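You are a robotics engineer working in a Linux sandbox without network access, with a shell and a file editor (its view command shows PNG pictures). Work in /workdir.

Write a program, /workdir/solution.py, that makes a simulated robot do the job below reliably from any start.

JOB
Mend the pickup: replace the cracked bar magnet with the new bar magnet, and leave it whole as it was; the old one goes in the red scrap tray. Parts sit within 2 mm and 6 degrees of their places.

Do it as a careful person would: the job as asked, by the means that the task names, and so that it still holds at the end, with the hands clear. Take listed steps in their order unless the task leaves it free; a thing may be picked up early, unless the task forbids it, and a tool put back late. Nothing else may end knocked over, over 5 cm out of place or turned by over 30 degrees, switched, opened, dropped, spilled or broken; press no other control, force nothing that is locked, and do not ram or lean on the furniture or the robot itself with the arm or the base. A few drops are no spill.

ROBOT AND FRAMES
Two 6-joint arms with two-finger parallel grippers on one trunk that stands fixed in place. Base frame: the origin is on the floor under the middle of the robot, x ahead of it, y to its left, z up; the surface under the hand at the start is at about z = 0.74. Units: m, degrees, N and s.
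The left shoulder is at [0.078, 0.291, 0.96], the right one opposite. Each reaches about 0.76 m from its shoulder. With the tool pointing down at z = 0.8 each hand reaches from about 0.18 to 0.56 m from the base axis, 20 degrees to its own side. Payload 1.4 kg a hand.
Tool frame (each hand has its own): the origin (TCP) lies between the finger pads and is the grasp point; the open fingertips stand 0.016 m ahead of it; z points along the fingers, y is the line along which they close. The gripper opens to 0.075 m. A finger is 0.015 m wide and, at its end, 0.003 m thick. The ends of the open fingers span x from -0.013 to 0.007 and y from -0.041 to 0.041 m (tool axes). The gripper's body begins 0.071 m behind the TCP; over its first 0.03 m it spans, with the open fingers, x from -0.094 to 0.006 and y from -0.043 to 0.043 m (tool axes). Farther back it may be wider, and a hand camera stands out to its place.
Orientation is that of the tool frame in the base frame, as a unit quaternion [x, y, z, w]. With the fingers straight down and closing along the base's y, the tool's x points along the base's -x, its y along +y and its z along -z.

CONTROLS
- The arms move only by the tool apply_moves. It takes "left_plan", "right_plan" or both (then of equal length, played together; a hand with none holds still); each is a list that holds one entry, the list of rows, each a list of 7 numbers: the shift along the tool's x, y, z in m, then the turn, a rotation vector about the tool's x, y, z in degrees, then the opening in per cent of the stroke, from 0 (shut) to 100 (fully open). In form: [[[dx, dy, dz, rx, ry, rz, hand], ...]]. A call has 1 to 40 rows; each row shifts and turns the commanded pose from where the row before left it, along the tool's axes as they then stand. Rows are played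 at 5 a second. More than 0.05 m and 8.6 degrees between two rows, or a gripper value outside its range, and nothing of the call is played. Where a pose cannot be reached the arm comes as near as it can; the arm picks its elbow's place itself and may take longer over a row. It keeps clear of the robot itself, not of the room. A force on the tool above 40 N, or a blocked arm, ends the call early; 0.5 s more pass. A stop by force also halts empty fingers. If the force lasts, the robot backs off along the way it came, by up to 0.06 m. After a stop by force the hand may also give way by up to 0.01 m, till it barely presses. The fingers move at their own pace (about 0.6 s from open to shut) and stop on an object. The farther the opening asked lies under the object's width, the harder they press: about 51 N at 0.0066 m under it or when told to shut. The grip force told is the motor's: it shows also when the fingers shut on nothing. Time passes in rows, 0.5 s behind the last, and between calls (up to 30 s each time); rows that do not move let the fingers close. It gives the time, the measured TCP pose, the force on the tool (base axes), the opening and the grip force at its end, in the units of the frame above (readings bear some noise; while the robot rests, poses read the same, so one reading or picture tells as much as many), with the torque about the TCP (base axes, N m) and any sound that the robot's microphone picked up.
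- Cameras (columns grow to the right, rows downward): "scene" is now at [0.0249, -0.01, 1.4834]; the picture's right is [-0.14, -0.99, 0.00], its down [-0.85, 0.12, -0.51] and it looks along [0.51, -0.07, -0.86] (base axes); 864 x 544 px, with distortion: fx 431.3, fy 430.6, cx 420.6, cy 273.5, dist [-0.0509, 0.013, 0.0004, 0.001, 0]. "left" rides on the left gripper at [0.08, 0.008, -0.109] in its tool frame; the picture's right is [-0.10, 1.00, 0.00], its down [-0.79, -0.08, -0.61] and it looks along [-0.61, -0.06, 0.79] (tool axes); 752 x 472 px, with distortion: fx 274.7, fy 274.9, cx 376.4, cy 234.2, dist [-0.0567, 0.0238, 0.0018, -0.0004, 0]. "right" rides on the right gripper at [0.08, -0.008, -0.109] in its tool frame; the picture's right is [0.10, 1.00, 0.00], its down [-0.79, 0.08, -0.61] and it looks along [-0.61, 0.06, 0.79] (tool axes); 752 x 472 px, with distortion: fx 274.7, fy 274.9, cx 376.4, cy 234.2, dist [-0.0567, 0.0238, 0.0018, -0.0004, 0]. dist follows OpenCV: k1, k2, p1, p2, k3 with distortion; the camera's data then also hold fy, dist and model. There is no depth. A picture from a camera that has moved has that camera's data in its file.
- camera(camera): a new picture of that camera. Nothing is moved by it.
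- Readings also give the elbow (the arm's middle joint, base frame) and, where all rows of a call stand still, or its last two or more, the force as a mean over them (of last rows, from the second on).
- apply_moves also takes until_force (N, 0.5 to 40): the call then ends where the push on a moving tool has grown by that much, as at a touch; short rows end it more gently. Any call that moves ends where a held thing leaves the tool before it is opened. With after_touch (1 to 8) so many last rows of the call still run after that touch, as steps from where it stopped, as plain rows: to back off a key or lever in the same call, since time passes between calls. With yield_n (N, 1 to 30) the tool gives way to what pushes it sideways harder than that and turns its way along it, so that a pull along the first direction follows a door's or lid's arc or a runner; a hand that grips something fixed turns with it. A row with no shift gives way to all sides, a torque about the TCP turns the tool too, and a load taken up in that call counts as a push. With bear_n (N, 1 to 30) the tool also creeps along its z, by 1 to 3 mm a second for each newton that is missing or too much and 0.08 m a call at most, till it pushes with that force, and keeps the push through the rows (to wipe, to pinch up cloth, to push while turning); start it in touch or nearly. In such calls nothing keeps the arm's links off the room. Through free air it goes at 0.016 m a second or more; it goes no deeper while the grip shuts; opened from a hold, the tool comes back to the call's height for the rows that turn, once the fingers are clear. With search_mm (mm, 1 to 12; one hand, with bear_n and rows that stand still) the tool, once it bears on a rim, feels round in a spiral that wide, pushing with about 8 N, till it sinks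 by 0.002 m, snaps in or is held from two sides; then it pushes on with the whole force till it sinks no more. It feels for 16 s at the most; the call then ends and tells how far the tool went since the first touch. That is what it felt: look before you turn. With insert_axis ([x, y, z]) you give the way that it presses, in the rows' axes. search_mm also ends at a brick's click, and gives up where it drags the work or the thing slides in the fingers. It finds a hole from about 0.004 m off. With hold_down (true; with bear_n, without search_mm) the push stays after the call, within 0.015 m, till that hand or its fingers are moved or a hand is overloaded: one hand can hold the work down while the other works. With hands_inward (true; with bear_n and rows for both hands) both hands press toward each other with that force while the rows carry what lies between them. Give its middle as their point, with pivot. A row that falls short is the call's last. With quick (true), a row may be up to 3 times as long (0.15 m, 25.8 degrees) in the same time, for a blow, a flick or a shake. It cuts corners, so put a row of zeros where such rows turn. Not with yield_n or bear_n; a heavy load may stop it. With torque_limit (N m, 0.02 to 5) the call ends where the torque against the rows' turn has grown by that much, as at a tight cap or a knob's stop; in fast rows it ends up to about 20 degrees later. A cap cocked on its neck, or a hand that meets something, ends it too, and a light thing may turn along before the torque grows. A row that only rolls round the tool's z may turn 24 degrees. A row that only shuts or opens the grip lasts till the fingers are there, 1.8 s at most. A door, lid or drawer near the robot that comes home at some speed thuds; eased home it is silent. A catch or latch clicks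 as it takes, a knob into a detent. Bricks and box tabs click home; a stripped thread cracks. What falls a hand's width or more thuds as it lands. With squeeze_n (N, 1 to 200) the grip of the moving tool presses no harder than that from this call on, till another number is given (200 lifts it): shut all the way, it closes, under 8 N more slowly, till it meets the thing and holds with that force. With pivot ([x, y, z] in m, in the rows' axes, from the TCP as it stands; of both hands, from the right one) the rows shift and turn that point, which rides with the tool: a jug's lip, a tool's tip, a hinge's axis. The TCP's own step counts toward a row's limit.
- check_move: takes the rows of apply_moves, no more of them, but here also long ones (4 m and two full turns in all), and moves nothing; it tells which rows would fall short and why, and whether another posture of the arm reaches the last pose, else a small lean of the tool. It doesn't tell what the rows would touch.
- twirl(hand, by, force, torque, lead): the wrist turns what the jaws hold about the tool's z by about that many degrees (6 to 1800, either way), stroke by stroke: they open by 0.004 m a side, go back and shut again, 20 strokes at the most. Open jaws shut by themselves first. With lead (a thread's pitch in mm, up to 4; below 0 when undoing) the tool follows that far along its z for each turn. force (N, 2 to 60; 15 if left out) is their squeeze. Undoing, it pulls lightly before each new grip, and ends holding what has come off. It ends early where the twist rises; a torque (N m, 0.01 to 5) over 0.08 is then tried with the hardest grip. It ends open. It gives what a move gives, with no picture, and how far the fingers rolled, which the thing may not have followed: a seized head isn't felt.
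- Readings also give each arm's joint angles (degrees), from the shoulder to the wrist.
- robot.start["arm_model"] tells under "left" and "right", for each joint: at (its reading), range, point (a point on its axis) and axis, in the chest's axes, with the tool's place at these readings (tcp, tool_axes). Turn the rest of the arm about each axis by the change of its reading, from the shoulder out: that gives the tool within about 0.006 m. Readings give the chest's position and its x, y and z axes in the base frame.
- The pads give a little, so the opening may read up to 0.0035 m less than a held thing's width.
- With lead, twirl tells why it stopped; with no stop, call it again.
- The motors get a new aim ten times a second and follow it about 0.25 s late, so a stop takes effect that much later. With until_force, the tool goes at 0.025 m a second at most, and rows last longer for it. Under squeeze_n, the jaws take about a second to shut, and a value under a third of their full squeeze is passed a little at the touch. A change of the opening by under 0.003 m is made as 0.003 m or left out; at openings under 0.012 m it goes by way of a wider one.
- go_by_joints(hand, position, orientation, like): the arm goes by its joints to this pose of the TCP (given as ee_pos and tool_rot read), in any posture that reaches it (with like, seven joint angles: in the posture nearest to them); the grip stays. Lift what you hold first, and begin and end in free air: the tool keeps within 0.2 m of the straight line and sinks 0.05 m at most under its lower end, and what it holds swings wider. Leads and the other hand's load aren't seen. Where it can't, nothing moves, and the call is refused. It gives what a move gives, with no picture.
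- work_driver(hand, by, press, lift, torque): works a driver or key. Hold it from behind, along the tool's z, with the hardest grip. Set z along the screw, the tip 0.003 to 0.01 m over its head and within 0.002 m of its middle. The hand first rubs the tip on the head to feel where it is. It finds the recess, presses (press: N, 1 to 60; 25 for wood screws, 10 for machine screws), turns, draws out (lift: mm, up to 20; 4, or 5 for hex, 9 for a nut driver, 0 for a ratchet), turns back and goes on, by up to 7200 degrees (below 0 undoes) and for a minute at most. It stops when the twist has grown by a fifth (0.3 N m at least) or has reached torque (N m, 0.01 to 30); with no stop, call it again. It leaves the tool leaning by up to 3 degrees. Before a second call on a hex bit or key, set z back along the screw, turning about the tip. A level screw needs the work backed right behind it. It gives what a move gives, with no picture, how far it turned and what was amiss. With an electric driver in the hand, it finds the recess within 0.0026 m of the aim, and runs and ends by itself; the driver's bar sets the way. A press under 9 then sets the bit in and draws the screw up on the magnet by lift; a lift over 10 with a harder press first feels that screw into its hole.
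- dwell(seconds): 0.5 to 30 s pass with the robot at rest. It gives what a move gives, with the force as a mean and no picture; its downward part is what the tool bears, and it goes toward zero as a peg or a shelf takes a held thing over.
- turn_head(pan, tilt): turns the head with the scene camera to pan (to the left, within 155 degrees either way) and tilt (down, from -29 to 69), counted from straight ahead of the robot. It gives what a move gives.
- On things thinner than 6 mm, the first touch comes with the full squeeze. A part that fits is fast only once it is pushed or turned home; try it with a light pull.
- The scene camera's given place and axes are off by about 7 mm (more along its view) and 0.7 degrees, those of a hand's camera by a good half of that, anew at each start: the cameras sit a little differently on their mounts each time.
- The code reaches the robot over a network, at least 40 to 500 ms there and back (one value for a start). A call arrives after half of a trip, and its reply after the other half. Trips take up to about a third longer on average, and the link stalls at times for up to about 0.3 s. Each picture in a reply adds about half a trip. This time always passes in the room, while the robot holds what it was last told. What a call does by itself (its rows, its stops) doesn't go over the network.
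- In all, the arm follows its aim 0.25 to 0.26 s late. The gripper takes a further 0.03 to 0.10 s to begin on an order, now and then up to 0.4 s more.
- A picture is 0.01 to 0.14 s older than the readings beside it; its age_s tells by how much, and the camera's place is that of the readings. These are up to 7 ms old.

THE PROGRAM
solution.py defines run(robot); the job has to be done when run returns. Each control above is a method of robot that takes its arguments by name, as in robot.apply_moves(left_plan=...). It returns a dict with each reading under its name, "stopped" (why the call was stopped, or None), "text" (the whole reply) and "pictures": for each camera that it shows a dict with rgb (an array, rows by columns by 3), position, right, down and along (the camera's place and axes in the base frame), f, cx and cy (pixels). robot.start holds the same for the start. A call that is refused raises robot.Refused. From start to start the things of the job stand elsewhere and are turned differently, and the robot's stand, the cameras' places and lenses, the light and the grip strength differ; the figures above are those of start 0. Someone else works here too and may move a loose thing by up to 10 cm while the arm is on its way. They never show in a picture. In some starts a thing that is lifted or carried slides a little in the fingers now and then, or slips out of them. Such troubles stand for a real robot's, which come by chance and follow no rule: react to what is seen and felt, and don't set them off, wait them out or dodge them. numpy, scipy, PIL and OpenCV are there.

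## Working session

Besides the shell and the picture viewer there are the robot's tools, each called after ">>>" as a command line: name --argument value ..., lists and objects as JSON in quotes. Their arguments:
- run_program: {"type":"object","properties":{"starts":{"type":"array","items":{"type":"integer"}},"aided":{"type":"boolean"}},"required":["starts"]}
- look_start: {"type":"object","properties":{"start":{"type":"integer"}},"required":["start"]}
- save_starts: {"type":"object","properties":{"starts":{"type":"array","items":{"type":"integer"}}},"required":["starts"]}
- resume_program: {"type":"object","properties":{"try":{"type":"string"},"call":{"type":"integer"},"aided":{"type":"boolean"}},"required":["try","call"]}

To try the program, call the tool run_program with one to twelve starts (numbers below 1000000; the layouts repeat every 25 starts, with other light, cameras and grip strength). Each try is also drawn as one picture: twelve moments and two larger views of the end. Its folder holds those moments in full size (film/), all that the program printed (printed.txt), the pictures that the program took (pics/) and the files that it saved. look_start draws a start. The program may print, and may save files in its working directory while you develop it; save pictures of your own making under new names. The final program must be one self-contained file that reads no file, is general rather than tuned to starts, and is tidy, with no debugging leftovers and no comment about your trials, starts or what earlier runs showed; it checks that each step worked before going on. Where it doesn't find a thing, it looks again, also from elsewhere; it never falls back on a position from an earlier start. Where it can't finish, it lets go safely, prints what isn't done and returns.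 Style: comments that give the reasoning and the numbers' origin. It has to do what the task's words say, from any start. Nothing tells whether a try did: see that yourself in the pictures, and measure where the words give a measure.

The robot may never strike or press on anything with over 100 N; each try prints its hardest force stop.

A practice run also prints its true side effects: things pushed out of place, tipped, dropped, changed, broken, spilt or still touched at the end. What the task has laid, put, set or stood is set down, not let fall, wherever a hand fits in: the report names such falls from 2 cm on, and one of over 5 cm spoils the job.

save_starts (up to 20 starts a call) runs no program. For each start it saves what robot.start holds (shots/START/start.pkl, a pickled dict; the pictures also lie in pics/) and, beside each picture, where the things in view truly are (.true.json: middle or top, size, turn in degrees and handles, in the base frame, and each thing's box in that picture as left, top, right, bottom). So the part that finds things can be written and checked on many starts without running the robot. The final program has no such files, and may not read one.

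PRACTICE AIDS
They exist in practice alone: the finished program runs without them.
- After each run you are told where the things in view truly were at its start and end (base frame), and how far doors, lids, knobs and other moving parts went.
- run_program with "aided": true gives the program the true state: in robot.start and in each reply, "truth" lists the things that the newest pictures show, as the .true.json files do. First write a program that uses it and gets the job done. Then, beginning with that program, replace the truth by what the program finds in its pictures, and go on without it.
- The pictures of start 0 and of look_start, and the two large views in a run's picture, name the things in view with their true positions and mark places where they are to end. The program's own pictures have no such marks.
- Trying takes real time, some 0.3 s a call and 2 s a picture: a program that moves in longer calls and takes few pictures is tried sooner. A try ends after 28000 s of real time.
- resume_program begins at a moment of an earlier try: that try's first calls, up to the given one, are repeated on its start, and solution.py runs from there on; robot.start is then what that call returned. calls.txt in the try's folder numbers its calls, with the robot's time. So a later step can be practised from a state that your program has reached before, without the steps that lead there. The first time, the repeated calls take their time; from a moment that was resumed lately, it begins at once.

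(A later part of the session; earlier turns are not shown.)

```bash
cd /workdir; cat src/a_geom.py src/b_shapes.py src/c_pic.py
```

```text
from collections import Counter
from contextlib import suppress
from functools import cache
from itertools import islice

import cv2
import numpy as np
from numpy.linalg import inv, norm
from scipy.spatial import ConvexHull
from scipy.spatial.transform import Rotation

MM = 0.001
DEG = np.pi / 180
ENDS = (1, -1)
TABLE = 0.74  # height of the table top, from the task


class Trouble(Exception):
    """A step did not work out; the text says what was seen."""


# ---------------------------------------------------------------- poses (4 x 4 matrices)

def frame(position=(0, 0, 0), turn=(0, 0, 0)):
    """The pose with this position (m) and rotation vector (rad)."""
    pose = np.eye(4)
    pose[:3, :3] = cv2.Rodrigues(np.array(turn, float))[0]
    pose[:3, 3] = position
    return pose


def twist(pose):
    """Position and rotation vector of a pose, as six numbers."""
    return np.r_[pose[:3, 3], Rotation.from_matrix(pose[:3, :3]).as_rotvec()]


def apply(pose, points):
    return points @ pose[:3, :3].T + pose[:3, 3]


def heading(pose):
    """The direction of a thing's long (x) axis, seen from above."""
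    return np.arctan2(pose[1, 0], pose[0, 0])


def flat(x, y, yaw, z=TABLE):
    """The pose of a thing that lies level."""
    return frame((x, y, z), (0, 0, yaw))


def levelled(pose, z=TABLE):
    return flat(*pose[:2, 3], heading(pose), z)


def raised(pose, height):
    return frame((0, 0, height)) @ pose


def turned(pose, quarters):
    """The pose after so many quarter turns about its own z."""
    return pose @ frame(turn=(0, 0, quarters * np.pi / 2))


def aligned(pose, other):
    """The pose of a thing that looks the same from both ends, turned so that it heads like the other."""
    return turned(pose, 2 * (pose[:2, 0] @ other[:2, 0] < 0))


def spread(x, y, z, roll, pitch, yaw):
    """How far a pose may be off along and about its own axes, from mm and degrees."""
    return np.r_[np.multiply((x, y, z), MM), np.multiply((roll, pitch, yaw), DEG)]


# ---------------------------------------------------------------- shapes (sizes in mm)

def ring(half_x, half_y, z, radius=0, at=(0, 0)):
    """A level rectangle with rounded corners, anticlockwise."""
    arc = np.linspace(0, np.pi / 2, 1 if radius == 0 else 4 if radius < 8 else 7)
    points = np.array([(at[0] + i * (half_x - radius) + radius * np.cos(a + k * np.pi / 2),
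                        at[1] + j * (half_y - radius) + radius * np.sin(a + k * np.pi / 2), z)
                       for k, (i, j) in enumerate([(1, 1), (-1, 1), (-1, -1), (1, -1)]) for a in arc])
    return points[norm(points - np.roll(points, 1, 0), axis=1) > 1e-6] * MM


def block(half_x, half_y, bottom, top, edges, radius=0, at=(0, 0)):
    """An upright piece of a shape; edges names those of its edges that show well."""
    return ring(half_x, half_y, bottom, radius, at), ring(half_x, half_y, top, radius, at), edges


def disc(radius, z, at):
    """A circle on a face: a hole or a screw head."""
    return block(radius, radius, z, z, "top", radius, at)


def walls(half_x, half_y, height):
    """Four thin walls, which hide things and are kept clear of, but have no edges to look for."""
    return [piece for i in ENDS for piece in (block(0.8, half_y, 0, height, "", at=(half_x * i, 0)),
                                              block(half_x, 0.8, 0, height, "", at=(0, half_y * i)))]


class Shape:
    """Convex pieces, each spanned between two rings, with points every 2 mm along their edges.

    Of a piece's edges the "top" ones show from all sides; "rim" (the same), "foot" and "side" ones show
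    only on its outline, where one of the two faces that meet there is turned to the eye."""

    def __init__(self, pieces, pose=np.eye(4)):
        self.pieces, self.solids, samples = [(apply(pose, a), apply(pose, b), edges) for a, b, edges in pieces], [], []
        for low, high, edges in self.pieces:
            after_low, after_high = np.roll(low, -1, 0), np.roll(high, -1, 0)
            wall = np.cross(after_low - low, high - low)
            up = np.tile(pose[:3, 2], (len(low), 1))
            lines = {"top": zip(high, after_high, 0 * up, 0 * up), "rim": zip(high, after_high, wall, up),
                     "foot": zip(low, after_low, wall, -up), "side": zip(low, high, wall, np.roll(wall, 1, 0))}
            for a, b, face_a, face_b in (line for kind in lines if kind in edges for line in lines[kind]):
                count = max(1, int(norm(b - a) / (2 * MM)))
                samples += [(a + (b - a) * (k + 0.5) / count, (b - a) / norm(b - a), face_a, face_b)
                            for k in range(count)]
            if (high != low).any() and "hollow" not in edges:
                self.solids.append(np.unique(ConvexHull(np.r_[low, high]).equations.round(7), axis=0))
        self.points, self.along, self.face_a, self.face_b = np.reshape(samples, (-1, 4, 3)).transpose(1, 0, 2)
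        self.corners = np.vstack([np.r_[low, high] for low, high, _ in self.pieces])
        self.size = self.corners.max(0)  # half its length, half its width, and its height

    def on_side(self):
        """The shape rolled over by a quarter turn, so that its underside faces along y."""
        return Shape(self.pieces, frame((0, self.size[2] / 2, self.size[1]), (np.pi / 2, 0, 0)))

    def hides(self, eye, points, grow):
        """Which points have a piece, grown by so much, between them and the eye."""
        hidden = np.zeros(len(points), bool)
        for planes in self.solids:
            a = planes[:, :3] @ eye + planes[:, 3] - grow
            b = points @ planes[:, :3].T + planes[:, 3] - grow
            cut = a / np.where(a == b, 1e-12, a - b)
            enter = np.where((a > 0) & (b <= 0), cut, 0).max(1)
            leave = np.where((a <= 0) & (b > 0), cut, 1).min(1)
            hidden |= (enter < leave) & ~((a > 0) & (b > 0)).any(1)
        return hidden

    def distance(self, points):
        """A lower bound, up to 0.05 m, on the distance of the nearest of these points; negative inside."""
        points = points[((points > self.corners.min(0) - 0.05) & (points < self.size + 0.05)).all(1)]
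        return min((points @ p[:, :3].T + p[:, 3]).max(1).min(initial=0.05) for p in self.solids)


# All sizes were measured in hand-camera pictures. A thing's frame lies in the middle of its
# underside, with x along its length.
BOARD = [block(70, 34.8, 0, 14.8, "top foot side"), block(47, 20.8, 16, 27.4, "top foot"),
         *(disc(3.9, 15.9, (59.2 * i, 24 * j)) for i in ENDS for j in ENDS)]
BASEPLATE = [block(40.7, 14.9, 28, 29.3, "top", 5.7),
             *(block(4.9, 11.9, 29.5, 36, "top foot side", at=(33.7 * i, 0)) for i in ENDS),  # spacers
             *(block(1.9, 1.9, 36, 43, "side", 1.9, (34.6 * i, 0)) for i in ENDS),  # pins
             *(block(4.9, 1.75, 29.5, 32.8, "top", at=(23.9 * i, 8.65 * j)) for i in ENDS for j in ENDS)]
BARE_BOARD = Shape(BOARD)
MAGNET = Shape([block(27.65, 6.15, 0.35, 5.65, "rim foot side")])  # the outline of a 56 x 12 x 6 bar with eased edges
BOBBIN = Shape([block(40.2, 14.55, 0, 11.3, "rim foot", 13.1)])  # black, so that only its outline shows
COVER = Shape([block(43.6, 18, 0, 22, "top foot side", 6.3), *(disc(3.1, 22, (9.86 * (k - 2.5), 0)) for k in range(6))])
# The thin cover narrows in a grip, so there only its holes and its ends tell where it is.
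HELD_COVER = Shape([block(43.6, 18, 0, 22, "", 6.3), *COVER.pieces[1:],
                    *(block(0, 11, 0, 22, "top foot hollow", at=(43.6 * i, 0)) for i in ENDS)])
# Upside down it shows its rim, and its holes between its walls.
OPEN_COVER = Shape([block(43.6, 18, 0, 22, "top foot side hollow", 6.3), *walls(42.4, 16.8, 22),
                    *(disc(3.1, 1, (9.86 * (k - 2.5), 0)) for k in range(6))])
TRAY_OUTLINE = Shape([(ring(63.8, 42.8, 0, 5.5), ring(65, 45, 22, 7.9), "rim foot side hollow")])
TRAY = Shape([*TRAY_OUTLINE.pieces, block(62, 42.3, 23.5, 23.5, "top", 6), *walls(62.8, 42, 22)])
REST = Shape([block(25, 16, 0, 8, "top")])
# The leaflet is an A3 sheet that leans back on a prop; its frame lies 20 mm behind its front foot.
LEAFLET = Shape([(ring(211, 96.5, 0, at=(0, 76.5)), ring(211, 1, 261, at=(0, 133)), "top foot side")])
# The window sill overhangs the table at the height of a wrist; it is given in the frame of the fixed pickup.
SILL = Shape([block(600, 92, 211, 236, "top foot side", at=(752, 200))])
# The robot keeps a hand's camera 0.17 m ahead of its middle, up to 0.85 m high; it reads that place to 15 mm.
BODY = Shape([block(185, 600, 0, 865, "")])
# The wrist's motor stands out from the last joint's axis, on the side away from the shoulder.
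MOTOR = Shape([block(40, 33, -200, -133, "top foot side", at=(-70, 0))])

CRACKED, NEW = "cracked magnet", "new magnet"
THINGS = {"leaflet": LEAFLET, "tray": TRAY, "rest": REST, "sill": SILL, "body": BODY}
# The shapes of each part as it lies upright, on its side and upside down.
UPRIGHT, ON_SIDE, UPSIDE_DOWN = range(3)
PARTS = {"cover": (COVER, COVER.on_side(), OPEN_COVER), "bobbin": (BOBBIN, BOBBIN.on_side(), BOBBIN),
         **dict.fromkeys((NEW, CRACKED), (MAGNET, MAGNET.on_side()))}
SEATS = {NEW: 29.5 * MM, CRACKED: 29.5 * MM, "bobbin": 36 * MM, "cover": 28 * MM}  # heights over the table
WHOLE = [NEW, "bobbin", "cover"]  # from the bottom up, as the leaflet shows them


@cache
def pickup(*names):
    """The pickup on its board with these parts in place."""
    return Shape(BOARD + BASEPLATE + [(low + (0, 0, SEATS[name]), high + (0, 0, SEATS[name]), edges)
                                      for name in names for low, high, edges in PARTS[name][UPRIGHT].pieces])


def fingers(opening):
    """Both fingers in the tool frame, from their sections (z, x from, x to, thickness)."""
    pieces = []
    for side in ENDS:
        root, bend, tip = (ring((x1 - x0) / 2, t / 2, z, at=((x0 + x1) / 2, side * (opening / MM + t + 0.6) / 2))
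                           for z, x0, x1, t in [(-40, -44, 7.1, 18.8), (-12, -26.6, 7, 7.2), (16, -6.8, 6.4, 2.5)])
        pieces += [(root, bend, "side"), (bend, tip, "side top")]
    return Shape(pieces)


@cache
def whole_hand(opening):
    """The fingers with their carriers, the gripper's body, the wrist and the camera, in the tool frame."""
    edges = "top foot side"
    return Shape([*fingers(opening).pieces, block(38, opening / MM / 2 + 38, -71, -52, edges, at=(-31, 0)),
                  block(50, 43, -101, -71, edges, at=(-44, 0)), block(45, 45, -280, -101, edges, 45, (-44, 0)),
                  block(18, 24, -128, -92, edges, at=(83, 0))])


# ---------------------------------------------------------------- finding a known shape in a picture

class Picture:
    """A picture, and the pose of its camera in the base frame."""

    def __init__(self, data, pose=None):
        self.rgb = cv2.GaussianBlur(data["rgb"].astype(np.float32), (0, 0), 0.6)
        # Grain is mostly one of brightness, so differences of colour count for more at an edge.
        self.vivid = self.rgb + 2 * (self.rgb - self.rgb.mean(2, keepdims=True))
        self.size = np.array(self.rgb.shape[1::-1])
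        self.focal = np.array([data["f"], data["fy"]])
        self.centre = np.array([data["cx"], data["cy"]])
        self.dist = np.array(data["dist"], float)
        axes = Rotation.from_matrix(np.array([data["right"], data["down"], data["along"]]).T)
        self.pose = frame(data["position"], axes.as_rotvec()) if pose is None else pose
        self.in_front = []  # (shape, pose, margin) of things that may hide what is sought

    def move(self, pose):
        """The camera turned out to be at this pose; what is in front of it goes along."""
        self.in_front = [(shape, pose @ inv(self.pose) @ place, margin) for shape, place, margin in self.in_front]
        self.pose = pose

    def project(self, pose, points):
        """The pixels of points that are given in the frame pose."""
        x, y, z = apply(inv(self.pose) @ pose, points).T
        x, y = x / np.maximum(z, 0.01), y / np.maximum(z, 0.01)
        k1, k2, p1, p2, k3 = self.dist
        r = x * x + y * y
        scale = 1 + r * (k1 + r * (k2 + r * k3))
        return np.c_[x * scale + 2 * p1 * x * y + p2 * (r + 2 * x * x),
                     y * scale + 2 * p2 * x * y + p1 * (r + 2 * y * y)] * self.focal + self.centre

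    def on_level(self, pixels, z):
        """Where the rays of these pixels meet the height z, as x and y."""
        plain = (np.reshape(pixels, (-1, 1, 2)) - self.centre) / self.focal
        rays = cv2.undistortPoints(plain, np.eye(3), self.dist)[:, 0]
        rays = np.c_[rays, np.ones(len(rays))] @ self.pose[:3, :3].T
        eye = self.pose[:3, 3]
        return eye[:2] + rays[:, :2] * (z - eye[2]) / np.minimum(rays[:, 2:], -1e-3)

    def shows(self, pose, points):
        """Which points lie in the picture with nothing known in front of them."""
        pixels = self.project(pose, points)
        seen = ((pixels > 3) & (pixels < self.size - 4)).all(1)
        for shape, place, margin in self.in_front:
            back = inv(place)
            seen &= ~shape.hides((back @ self.pose)[:3, 3], apply(back @ pose, points), margin)
        return seen

    def visible_edges(self, shape, pose):
        """The points and directions of the shape's edges that this camera sees."""
        eye = (inv(pose) @ self.pose)[:3, 3]
        view = eye - shape.points
        keep = np.flatnonzero((shape.face_a * view).sum(1) * (shape.face_b * view).sum(1) <= 0)
        keep = keep[~shape.hides(eye, shape.points[keep], -0.2 * MM)]
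        keep = keep[self.shows(pose, shape.points[keep])]
        return shape.points[keep], shape.along[keep]

    def edge_normals(self, pose, points, along):
        pixels = self.project(pose, points)
        step = self.project(pose, points + 0.1 * MM * along) - pixels
        return pixels, step[:, ::-1] * (-1, 1) / (norm(step, axis=1)[:, None] + 1e-12)

    def colours(self, pixels):
        return cv2.remap(self.vivid, pixels.astype(np.float32), None, cv2.INTER_LINEAR,
                         borderMode=cv2.BORDER_REPLICATE)

    def nearest_edges(self, pixels, normals, reach):
        """For each pixel the best edge within reach along its normal, and how clear it is (0 to 1)."""
        steps = np.arange(-reach - 1.5, reach + 1.51, 0.5)
        lines = pixels[:, None] + steps[:, None] * normals[:, None]
        beside = (normals[:, ::-1] * (-1, 1))[:, None]
        profile = sum(self.colours(lines + k * beside) for k in (-1, 0, 1)) / 3
        slope = norm(profile[:, 2:] - profile[:, :-2], axis=2)
        before, here, after, steps = slope[:, :-2], slope[:, 1:-1], slope[:, 2:], steps[2:-2]
        merit = ((here >= before) & (here > after)) * np.sqrt(here) * np.exp(-(steps / reach) ** 2)
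        best = np.arange(len(pixels)), merit.argmax(1)
        a, b, c = before[best], here[best], after[best]
        offset = steps[best[1]] + 0.25 * (a - c) / np.minimum(a - 2 * b + c, -1e-6)  # top of a parabola
        clear = (merit[best] > 0) * np.clip((b - 4) / 16, 0, 1)  # grain reaches 4 grey levels a pixel
        return pixels + (clear > 0)[:, None] * offset[:, None] * normals, clear

    def fit(self, shape, pose, expected, doubt, reaches=(4, 2.5, 1.5, 1.5)):
        """Pull the shape's edges onto the picture's, held to the expected pose within its doubt.

        Returns the pose and the share of the visible edges that then lie on an edge."""
        for reach in reaches:
            points, along = self.visible_edges(shape, pose)
            if len(points) < 15:
                return pose, 0.0
            pixels, normals = self.edge_normals(pose, points, along)
            found, clear = self.nearest_edges(pixels, normals, reach)

            def misfit(trial):
                return ((self.project(trial, points) - found) * normals).sum(1)

            error = misfit(pose)
            slopes = np.array([misfit(pose @ frame(d[:3], d[3:])) - error for d in 1e-5 * np.eye(6)]).T / 1e-5
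            off, step = twist(inv(expected) @ pose), np.zeros(6)
            for _ in range(4):
                weight = clear / (1 + ((error + slopes @ step) / (0.3 * reach)) ** 2)
                step = -np.linalg.solve(slopes.T @ (slopes * weight[:, None]) + np.diag(doubt ** -2),
                                        slopes.T @ (weight * error) + off * doubt ** -2)
            pose = pose @ frame(step[:3], step[3:])
        return pose, float(np.mean(np.sqrt(clear) * np.exp(-(misfit(pose) / 0.8) ** 2)))

    def edge_maps(self):
        """How much of an edge there is near each pixel, for eight directions of its normal."""
        dx, dy = (cv2.Sobel(self.vivid, cv2.CV_32F, i, 1 - i, scale=1 / 8) for i in (1, 0))
        xx, xy, yy = (dx * dx).sum(2), (dx * dy).sum(2), (dy * dy).sum(2)
        turns = np.arange(8, dtype=np.float32) * np.float32(np.pi / 8)
        across = [np.sqrt(np.abs(c * c * xx + 2 * c * s * xy + s * s * yy))
                  for c, s in zip(np.cos(turns), np.sin(turns))]
        pure = [np.maximum(across[k] - 1.5 * across[k - 4], 0) for k in range(8)]
        return np.array([cv2.GaussianBlur(p / (p + 8), (0, 0), 1.2) for p in pure])

    def locate(self, shape, expected, doubt, guesses=60, colour=None):
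        """Search for the shape within the doubt about the expected pose; returns what fit returns.

        Each guess at its pose is slid over the picture, and the best few are fitted. As the outline changes
        with the place, the later guesses are made round the best one so far. Given a mask of the shape's
        colour, a match counts only as far as the shape's top lies on that mask."""
        points, along = self.visible_edges(shape, expected)
        if len(points) < 15:
            return expected, 0.0
        middle = points.mean(0)
        few = slice(None, None, 1 + len(points) // 150)
        points, along = points[few], along[few]
        # The shifts square to the line of sight that move the shape by one column and one row.
        sight = (inv(expected) @ self.pose)[:3, 3] - middle
        rate = (self.project(expected, middle + MM * np.eye(3)) - self.project(expected, middle[None])).T / MM
        per_pixel = inv(np.vstack([rate, sight]))[:, :2]
        half = np.clip(3 * norm(rate * doubt[:3], axis=1), 3, 70).astype(int)
        pad = 140
        if not hasattr(self, "maps"):
            self.maps = np.pad(self.edge_maps(), ((0, 0), (pad, pad), (pad, pad)), constant_values=0.1)
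        top = shape.size * [(x, y, 1) for x in np.linspace(-0.7, 0.7, 6) for y in (-0.5, 0.5)]
        colour = None if colour is None else np.pad(colour.astype(np.float32), pad)

        def mean_at(maps, pixels, half_u, half_v):
            pixels = np.clip(pixels.round(), -60, self.size + 60).astype(int) + pad
            return sum(values[v - half_v:v + half_v + 1, u - half_u:u + half_u + 1]
                       for values, (u, v) in zip(maps, pixels)) / len(pixels)

        def in_colour(pose, half_u=0, half_v=0):
            if colour is None:
                return np.ones(1)
            return np.minimum(1, mean_at([colour] * len(top), self.project(pose, top), half_u, half_v) / 0.65)

        def slide(guess, half_u, half_v):
            pixels, normals = self.edge_normals(expected @ guess, points, along)
            ways = np.round(np.arctan2(normals[:, 1], normals[:, 0]) * 8 / np.pi).astype(int) % 8
            score = mean_at([self.maps[way] for way in ways], pixels, half_u, half_v)
            score = score * in_colour(expected @ guess, half_u, half_v)
            shifts = np.stack(np.meshgrid(np.arange(-half_u, half_u + 1), np.arange(-half_v, half_v + 1)), -1)
            shifts = shifts @ per_pixel.T
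            score = score - 0.002 * (((shifts + guess[:3, 3]) / doubt[:3]) ** 2).sum(2)
            best = np.unravel_index(score.argmax(), score.shape)
            return score[best] - 0.002 * np.sum((twist(guess) / doubt)[3:] ** 2), frame(shifts[best]) @ guess

        ranked = [slide(np.eye(4), *half)]
        for k, step in enumerate(np.random.default_rng(0).normal(size=(2 * guesses, 6)) * doubt):
            near = k >= guesses
            start = ranked[k % 5][1] if near else np.eye(4)
            if near:
                step = step * 0.5
                step[:3] = sight * (step[:3] @ sight) / (sight @ sight)
            guess = start @ frame(middle + step[:3], step[3:]) @ frame(-middle)
            ranked = sorted([*ranked, slide(guess, *np.minimum(half, 15 if near else 70))], key=lambda entry: -entry[0])
        fits = [self.fit(shape, expected @ guess, expected, doubt) for _, guess in ranked[:2 + guesses // 15]]
        return max(((pose, match * in_colour(pose).item()) for pose, match in fits),
                   key=lambda fit: fit[1] - 0.003 * np.sum((twist(inv(expected) @ fit[0]) / doubt) ** 2))
```

```bash
cd /workdir; cat src/d_arm.py src/e_survey.py
```

```text
# ---------------------------------------------------------------- one arm

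WRIST = np.array([-44, 0, -166]) * MM  # where the last two joints' axes meet, in the tool frame


def tool_pose(position, yaw, lean):
    """The tool pointing down, its camera toward the robot at yaw 0, leaning toward the camera by lean."""
    return frame(position, (0, 0, yaw)) @ frame(turn=(0, np.pi - lean, 0))


class Arm:
    """Moves one arm smoothly, making up for its joints' friction, and looks through its camera."""

    # Half of each joint's dead band and play (degrees): so far its aim must lead before the tool follows.
    BAND = np.array([0.33, 0.95, 0.3, 0.2, 0.36, 0.32])
    # The least turn of each joint that is worth carrying its aim across that band.
    LEAST = np.array([0.05, 0.15, 0.15, 0.15, 0.15, 0.15])

    def __init__(self, robot, hand):
        self.robot, self.hand = robot, hand
        start = robot.start
        model = start["arm_model"][hand]
        self.used = [k for k, axis in enumerate(model["axis"]) if norm(axis) > 0.5]  # of seven, one is a blank
        chest = np.array(start["chest axes"]).T
        self.model_angles, self.limits = (np.array(model[key])[self.used] for key in ("at", "range"))
        self.pivots = np.array(model["point"])[self.used] @ chest.T + start["chest position"]
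        self.axes = np.array(model["axis"])[self.used] @ chest.T
        self.axes /= norm(self.axes, axis=1)[:, None]
        self.model_tool = frame(chest @ model["tcp"] + start["chest position"],
                                Rotation.from_matrix(chest @ np.array(model["tool_axes"]).T).as_rotvec())
        self.error = np.eye(4)  # shift, and turn about the TCP, from the read pose to the seen one
        self.read(start)
        self.aim = self.angles.copy()  # the joint angles of the commanded pose
        self.lag = np.zeros(6)  # by how much the aim leads the joints in free air
        self.slack = np.zeros(6)  # where each joint stands in its dead band, from -1 to 1
        self.grip = 100.0
        self.mount = inv(self.reading) @ Picture(start["pictures"][hand]).pose
        self.mount_match = 0.0
        self.find_mount(start["pictures"][hand])

    def find_mount(self, data):
        """The camera sits some millimetres off its given place; the fingers in its picture tell where."""
        picture = Picture(data, self.mount)
        seen, match = picture.locate(fingers(self.opening), np.eye(4), spread(4, 4, 4, 0.4, 0.4, 0.4), 45)
        if match > self.mount_match:
            self.mount, self.mount_match = inv(seen) @ self.mount, match

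    def forward(self, angles):
        """The tool's pose at these joint angles, and its Jacobian (per radian)."""
        moved, pivots, axes = np.eye(4), [], []
        for axis, pivot, angle in zip(self.axes, self.pivots, (angles - self.model_angles) * DEG):
            pivots.append(apply(moved, pivot))
            axes.append(moved[:3, :3] @ axis)
            turn = frame(turn=axis * angle)
            turn[:3, 3] = pivot - turn[:3, :3] @ pivot
            moved = moved @ turn
        pose = moved @ self.model_tool
        return pose, np.r_[np.cross(axes, pose[:3, 3] - pivots).T, np.transpose(axes)]

    def solve(self, reading, angles):
        """Joint angles near the given ones at which the tool reads so; None if out of reach."""
        for _ in range(30):
            pose, jacobian = self.forward(angles)
            miss = np.r_[reading[:3, 3] - pose[:3, 3], twist(reading @ inv(pose))[3:]]
            if norm(miss) < 2e-5:
                return angles
            step = np.linalg.solve(jacobian.T @ jacobian + 1e-6 * np.eye(6), jacobian.T @ miss)
            angles = np.clip(angles + step / max(1, np.abs(step).max() / 0.4) / DEG, *self.limits.T)
        return None

    def reach(self, pose):
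        """Joint angles for this true pose, from the elbow-up posture; None if out of reach."""
        reading = self.corrected(pose, -1)
        if norm(apply(reading, WRIST) - self.pivots[0]) > 0.62:  # more than the arm's links add up to
            return None
        return self.solve(reading, np.array([0.0, 20, 90, 60, 90, 0]))

    def motor(self, angles):
        """The pose of the wrist's motor in the tool frame; it stays behind as the tool rolls."""
        return frame((WRIST[0], 0, 0), (0, 0, -angles[5] * DEG * (self.axes[5] @ self.model_tool[:3, 2])))

    def corrected(self, pose, sign=1):
        """A read pose as it truly is, or with sign -1 a true pose as it will read."""
        error = self.error if sign > 0 else frame(*-twist(self.error).reshape(2, 3))
        result = error @ pose
        result[:3, 3] = pose[:3, 3] + error[:3, 3]
        return result

    @property
    def pose(self):
        return self.corrected(self.reading)

    def learn_pose(self, pose, reading=None):
        """The tool was seen to be at this pose, at its present reading or at an earlier one."""
        reading = self.reading if reading is None else reading
        self.error = pose @ inv(reading)
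        self.error[:3, 3] = pose[:3, 3] - reading[:3, 3]

    def read(self, reply):
        self.reply = reply
        self.opening, self.push = reply[self.hand + "_opening"], reply[self.hand + "_wrist_force"][2]
        self.reading = frame(reply[self.hand + "_ee_pos"],
                             Rotation.from_quat(reply[self.hand + "_tool_rot"]).as_rotvec())
        rounded = np.array(reply[self.hand + "_joint angles"])[self.used]
        exact = self.solve(self.reading, rounded)
        self.angles = rounded if exact is None else exact

    def play(self, aims, **options):
        """Play one row for each of these aims."""
        poses = [self.forward(angles)[0] for angles in [self.aim, *aims]]
        rows = [[*(twist(inv(a) @ b) / (1, 1, 1, DEG, DEG, DEG)).tolist(), self.grip]
                for a, b in zip(poses, poses[1:])]
        self.read(self.robot.apply_moves(**{self.hand + "_plan": [rows]}, **options))
        self.aim = aims[-1].copy()
        if self.reply["stopped"] or "out of reach" in self.reply["text"]:
            self.aim = self.angles + self.lag  # the robot has given up the rest of the command
            raise Trouble(f"the {self.hand} arm stopped: {self.reply['stopped'] or 'out of reach'}")

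    def follow(self, waypoints, contact=False):
        """Go along these joint angles, easing in and out, since an abrupt stop leaves the arm swinging.

        With contact, what the arm falls short by is put down to a touch and not to its own sag."""
        path = np.array([self.angles, *waypoints])
        poses = [self.forward(angles)[0] for angles in path]
        steps = np.array([twist(inv(a) @ b) for a, b in zip(poses, poses[1:])])
        rows = np.max([norm(steps[:, :3], axis=1) / 0.018, norm(steps[:, 3:], axis=1) / (4 * DEG),
                       np.abs(np.diff(path, axis=0)).max(1) / 4], axis=0)
        marks = np.r_[0, np.cumsum(rows + 1e-6)]
        if marks[-1] > 45:  # too much for the 40 rows of one call
            self.follow(waypoints[:len(waypoints) // 2], contact)
            return self.follow(waypoints[len(waypoints) // 2:], contact)
        count = int(np.clip(marks[-1] + 5, 5, 38))
        eased = marks[-1] * (1 - np.cos(np.pi * np.arange(count + 1) / count)) / 2
        track = np.array([np.interp(eased, marks, column) for column in path.T]).T
        before, slack, aims = self.angles, self.slack, []
        for a, b in zip(track, track[1:]):
            slack = np.clip(slack + np.clip(2 * (b - a) / self.LEAST, -1, 1), -1, 1)
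            aims.append(b + self.lag + (slack - self.slack) * self.BAND)
        self.play(aims + aims[-1:] * 2)
        lag = aims[-1] - track[-1] if contact else self.aim - self.angles
        within = np.clip(self.slack + (lag - self.lag) / self.BAND, -1, 1)
        moved = self.angles - before
        self.slack = np.where((np.abs(track - before).max(0) > 1) | contact, slack,
                              np.where(np.abs(moved) > 0.12, np.sign(moved), within))
        self.lag = lag

    def line(self, start, goal, angles):
        """Joint angles along the straight way between two true poses; None if it leaves the reach."""
        turn = twist(inv(start) @ goal)[3:]
        count = 1 + int(max(norm(goal[:3, 3] - start[:3, 3]) / 0.01, norm(turn) / (10 * DEG)))
        way = []
        for share in np.arange(1, count + 1) / count:
            pose = start @ frame(turn=turn * share)
            pose[:3, 3] += share * (goal[:3, 3] - start[:3, 3])
            angles = self.solve(self.corrected(pose, -1), angles)
            if angles is None:
                return None
            way.append(angles)
        return way

    def move(self, goal, contact=False):
        way = self.line(self.pose, goal, self.angles)
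        if way is None:
            raise Trouble(f"the {self.hand} arm does not reach {goal[:3, 3].round(3)}")
        self.follow(way, contact)

    def retreat(self, shift):
        """Move by this shift; where the arm is too stretched for that, toward the shoulder as well."""
        inward = (self.pivots[0] - self.pose[:3, 3]) * (1, 1, 0)
        for share in 0, 0.25, 0.5, 1, 2:
            goal = frame(shift + share * norm(shift) * inward / norm(inward)) @ self.pose
            if way := self.line(self.pose, goal, self.angles):
                return self.follow(way)
        raise Trouble(f"the {self.hand} arm cannot draw back")

    def nudged(self, goal, angles):
        """Joint angles for the goal's place and heading, with the two stickiest joints left where they are."""
        goal, angles, wanted, free = self.corrected(goal, -1), angles.copy(), [0, 1, 2, 5], [0, 2, 3, 5]
        # With the hand nearly in line with the forearm, the other joints cannot do without them.
        if abs(np.linalg.det(self.forward(angles)[1][wanted][:, free])) < 0.005:
            wanted = free = list(range(6))
        for _ in range(4):
            pose, jacobian = self.forward(angles)
            miss = np.r_[goal[:3, 3] - pose[:3, 3], twist(goal @ inv(pose))[3:]]
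            angles[free] += np.linalg.solve(jacobian[wanted][:, free], miss[wanted]) / DEG
        return angles

    def nudge(self, goal, contact=False):
        """A small step, which is the more exact for letting the tool tilt a little."""
        angles = self.nudged(goal, self.angles)
        self.follow([np.where(np.abs(angles - self.angles) < self.LEAST, self.angles, angles)], contact)

    def poise(self, goal, start):
        """Go to the start pose, but with the sticky joints set for the goal, so that nudges get there."""
        angles = self.reach(goal)
        if angles is None:
            raise Trouble(f"the {self.hand} arm does not reach {goal[:3, 3].round(3)}")
        self.follow([self.nudged(start, angles)])

    def slanted(self, pose, height):
        """The pose so high up the best way down to it, which slants toward the shoulder.

        Elbow and wrist stray together by some millimetres, but along this line, so it decides only when
        the tool gets there and not where."""
        out = pose[:2, 3] - self.pivots[0, :2]
        return frame(height * np.r_[0.45 * out / norm(out), 1]) @ pose

    def sink(self, goal, entry, depth):
        """Go down, at most by depth past the goal, until something bears the hand; returns whether it does.

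        The way slants until it is past the height entry over the goal."""
        free = self.push
        for aim in np.arange(entry - 5 * MM, -depth - 12 * MM, -4.5 * MM):
            before = self.pose[2, 3] - goal[2, 3]
            inside = before < entry - 1.5 * MM
            self.nudge(raised(goal, aim) if inside else self.slanted(raised(goal, entry), aim - entry), contact=True)
            height, pressed = self.pose[2, 3] - goal[2, 3], self.push - free
            # In free air the force wavers by 2 N and the hand stays up to 4 mm behind its aim. A leaning wrist
            # folds rather than press much harder, so the two are added up. A stretched arm may stick for a whole
            # step, so short of the goal it takes more to be believed.
            held_back = pressed + (height - aim) / MM > (7 if height < 3 * MM else 12)
            if pressed > 5.5 or (before - height < 2 * MM and held_back):
                return True
            if height < -depth:
                break
        return False

    def bear(self, force, **options):
        """Let the robot push straight down with this force (N), for 4 s."""
        self.play([self.aim] * 20, bear_n=force, insert_axis=(-self.reading[2, :3]).tolist(), **options)
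        self.aim = self.angles + self.lag  # once the push is taken off again, its own aim is back here

    def relax(self):
        """Stop pressing: aim at where the hand is."""
        self.follow([self.angles], contact=True)

    def set_opening(self, opening, **options):
        self.grip = float(np.clip(100 * opening / 0.075, 0, 100))
        self.play([self.aim], **options)

    def look(self):
        """A picture from the hand's camera, in which the fingers are known to be in the way."""
        picture = Picture(self.robot.camera(camera=self.hand)["pictures"][self.hand], self.pose @ self.mount)
        picture.in_front = [(fingers(self.opening), self.pose, 0.8 * MM)]
        return picture


# ---------------------------------------------------------------- things on the table, by their colours

class Survey:
    """A picture, sorted by colour and searched for things that lie on the table."""

    CELL = 2 * MM
    ORIGIN = np.array([0.05, -0.6])  # the map covers all that the arms can reach
    SIZE = (450, 650)
    CELLS = np.indices(SIZE).reshape(2, -1).T * CELL + ORIGIN

    def __init__(self, picture, whole_table=False):
        self.picture = picture
        red, green, blue = cv2.split(cv2.GaussianBlur(picture.rgb, (0, 0), 0.7) + 4)
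        warmth, yellow, light = np.log(2 * red / (green + blue)), np.log(green / blue), red + green + blue
        # The teal table top fills most of the space before the robot; other colours are taken against it.
        grid = np.mgrid[:picture.size[0]:6, :picture.size[1]:6].reshape(2, -1).T
        ahead = tuple(grid[(np.abs(picture.on_level(grid, TABLE) - (0.48, 0.05)) < (0.18, 0.35)).all(1)].T[::-1])
        warmth = warmth - np.percentile(warmth[ahead], 20)
        yellow = yellow - np.median(yellow[ahead][warmth[ahead] < 0.1])
        self.light = light = light / np.median(light[ahead][warmth[ahead] < 0.1])
        # In warmth, grey then lies at 0.3 to 0.45, cream at 0.5 to 0.6, the board's wood at 0.8 and red at 1.1.
        self.bare = (warmth < 0.15) & (light > 0.3) & (light < 1.7)
        self.other = ~self.bare
        if whole_table:  # then the room round it is left out
            self.other &= self.filled(cv2.convexHull(cv2.findNonZero(self.largest(self.bare).astype(np.uint8))))
        self.solid = self.other & (warmth > 0.24)  # unlike the table in deep shade
        self.red = self.other & (warmth > 0.65) & (yellow < 0.23)
        self.dull = self.other & ~self.red
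        plain = self.other & (warmth < 0.69)
        self.cream = plain & ((yellow > 0.17) | (red > 254))  # overexposed, it turns white
        self.grey = plain & (~self.cream | (light < 0.6) & (yellow < 0.25))  # rust is as yellow, but darker
        self.tint = warmth + yellow  # under 0.36 for the new magnet, over 0.48 for the rusty one
        self.unclaimed = np.ones(light.shape, bool)
        for shape, pose, margin in picture.in_front:
            self.claim(shape, pose, 1 + int(margin * picture.focal[0] / norm((pose - picture.pose)[:3, 3])))

    @staticmethod
    def largest(mask):
        mask = cv2.morphologyEx(mask.astype(np.uint8), cv2.MORPH_OPEN, np.ones((5, 5)))
        _, labels, stats, _ = cv2.connectedComponentsWithStats(mask, connectivity=4)
        return labels == 1 + stats[1:, cv2.CC_STAT_AREA].argmax()

    def pixels(self, pose, points):
        """The rows and columns at which these points show."""
        return tuple(np.clip(self.picture.project(pose, points).round(), 0, self.picture.size - 1).astype(int).T[::-1])

    def filled(self, outline, grow=0):
        inside = cv2.fillConvexPoly(np.zeros(self.light.shape, np.uint8), outline, 1)
        return cv2.dilate(inside, np.ones((2 * grow + 1,) * 2)) > 0

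    def silhouette(self, corners, pose, grow=0):
        pixels = np.clip(self.picture.project(pose, corners).round(), -1e4, 1e4)
        return self.filled(cv2.convexHull(pixels.astype(np.int32)), grow)

    def colour(self, name):
        return self.cream if name == "cover" else self.grey & (self.light < (0.85 if name == "bobbin" else 1.15))

    def claim(self, shape, pose, grow=1):
        for low, high, _ in shape.pieces:
            self.unclaimed &= ~self.silhouette(np.r_[low, high], pose, grow)

    def along(self, values, pose, shape):
        """The values along the middle line of a part's top."""
        return values[self.pixels(pose, np.linspace((-0.022, 0, shape.size[2]), (0.022, 0, shape.size[2]), 60))]

    def from_above(self, mask, height=0.0):
        """A mask of the picture as a map (rows along x, columns along y) at a height over the table."""
        pixels = self.picture.project(np.eye(4), np.c_[self.CELLS, np.full(len(self.CELLS), TABLE + height)])
        return cv2.remap(mask.astype(np.float32), pixels.reshape(*self.SIZE, 2).astype(np.float32), None,
                         cv2.INTER_LINEAR)

    def patches(self, mask, half_x, half_y, height, count, near=None):
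        """The poses at which an oblong of this size is best filled by the mask, with the table round it."""
        filled = self.from_above(mask & self.unclaimed, height)
        empty = self.from_above(self.bare + 0.6 * (self.other & ~mask), height)
        reach = int((np.hypot(half_x, half_y) + 0.02) / self.CELL)
        x, y = np.mgrid[-reach:reach + 1, -reach:reach + 1] * self.CELL
        best, yaws = np.zeros(self.SIZE), np.zeros(self.SIZE)
        for yaw in np.arange(-180, 0, 6) * DEG:
            out = np.maximum(np.abs(x * np.cos(yaw) + y * np.sin(yaw)) - half_x,
                             np.abs(y * np.cos(yaw) - x * np.sin(yaw)) - half_y)
            inside, around = out < 0, (out > 0.004) & (out < 0.014)
            score = (cv2.filter2D(filled, -1, inside / inside.sum())
                     * (0.2 + 0.8 * cv2.filter2D(empty, -1, around / around.sum())))
            yaws[score > best] = yaw
            best = np.maximum(best, score)
        if near is not None:
            best *= (norm(self.CELLS - near, axis=1) < 0.12).reshape(self.SIZE)
        found = []
        while len(found) < count and best.max() > 0.25:
            cell = np.unravel_index(best.argmax(), self.SIZE)
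            found.append((flat(*(self.ORIGIN + np.multiply(cell, self.CELL)), yaws[cell]), best.max()))
            cv2.circle(best, (int(cell[1]), int(cell[0])), int(half_x / self.CELL), 0, -1)
        return found

    def find(self, shape, mask, least=0.55):
        """The pose of an upright thing of this shape and colour, or None; its pixels then count as taken."""
        half_x, half_y, height = shape.size
        doubt = spread(8, 6, 0.5, 0.2, 0.2, 4)
        if shape is LEAFLET:  # only the strip along its front foot lies near the table
            half_y, height, doubt = 0.02, 0, spread(12, 12, 5, 0.4, 0.4, 2)
        best, best_merit = None, 0
        for pose, fill in self.patches(mask, half_x, half_y, min(height, 0.03) / 2, 3):
            if pose[:2, 1] @ pose[:2, 3] < 0:  # y is to point away from the robot
                pose = turned(pose, 2)
            pose, match = self.picture.locate(shape, pose, doubt, 30)
            if match > least and match * fill > best_merit:
                best, best_merit = levelled(pose), match * fill
        if best is not None:
            self.claim(shape, best)
        return best

    def overlap(self, shape, pose, mask):
        """The shares of the shape's silhouette, and of a band round it, that the mask covers."""
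        inside, near, far = (self.silhouette(shape.corners, pose, grow) & self.unclaimed for grow in (0, 2, 7))
        return [mask[area].sum() / (1 + area.sum()) for area in (inside, far & ~near)]

    def fallen(self, name, mask, near, settled):
        """Guesses at a part that has fallen: which way up it lies, its pose, and how well that fits.

        An outline hardly tells a part's tilt and distance, so these are taken from how it would come to rest."""
        # Only the cover has another outline when it is upside down.
        starts = [(UPRIGHT, 0), (ON_SIDE, 0), (ON_SIDE, 2)] + [(UPSIDE_DOWN, 0)] * (name == "cover")
        for spot, _ in self.patches(mask, *PARTS[name][UPRIGHT].size[:2], 0.015, 3, near):
            for way, quarters in starts:
                shape, level = PARTS[name][way], turned(spot, quarters)
                for doubt in spread(9, 9, 1.5, 1, 1, 7), spread(3.6, 3.6, 0.6, 0.4, 0.4, 3):
                    level, match = self.picture.locate(shape, level, doubt, 20)
                fits = [(levelled(level), match)]
                for pose in turned(spot, quarters), level:
                    for doubt in spread(9, 9, 5, 8, 8, 10), spread(4, 4, 2, 4, 4, 4), spread(2, 2, 1, 2, 2, 2):
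                        pose, match = self.picture.locate(shape, settled(shape, pose), doubt, 20)
                    fits.append((pose, match))
                for pose, match in fits:
                    inside, around = self.overlap(shape, pose, mask)
                    yield way, pose, pose is fits[0][0], match * inside * (1 - around / 2)
```

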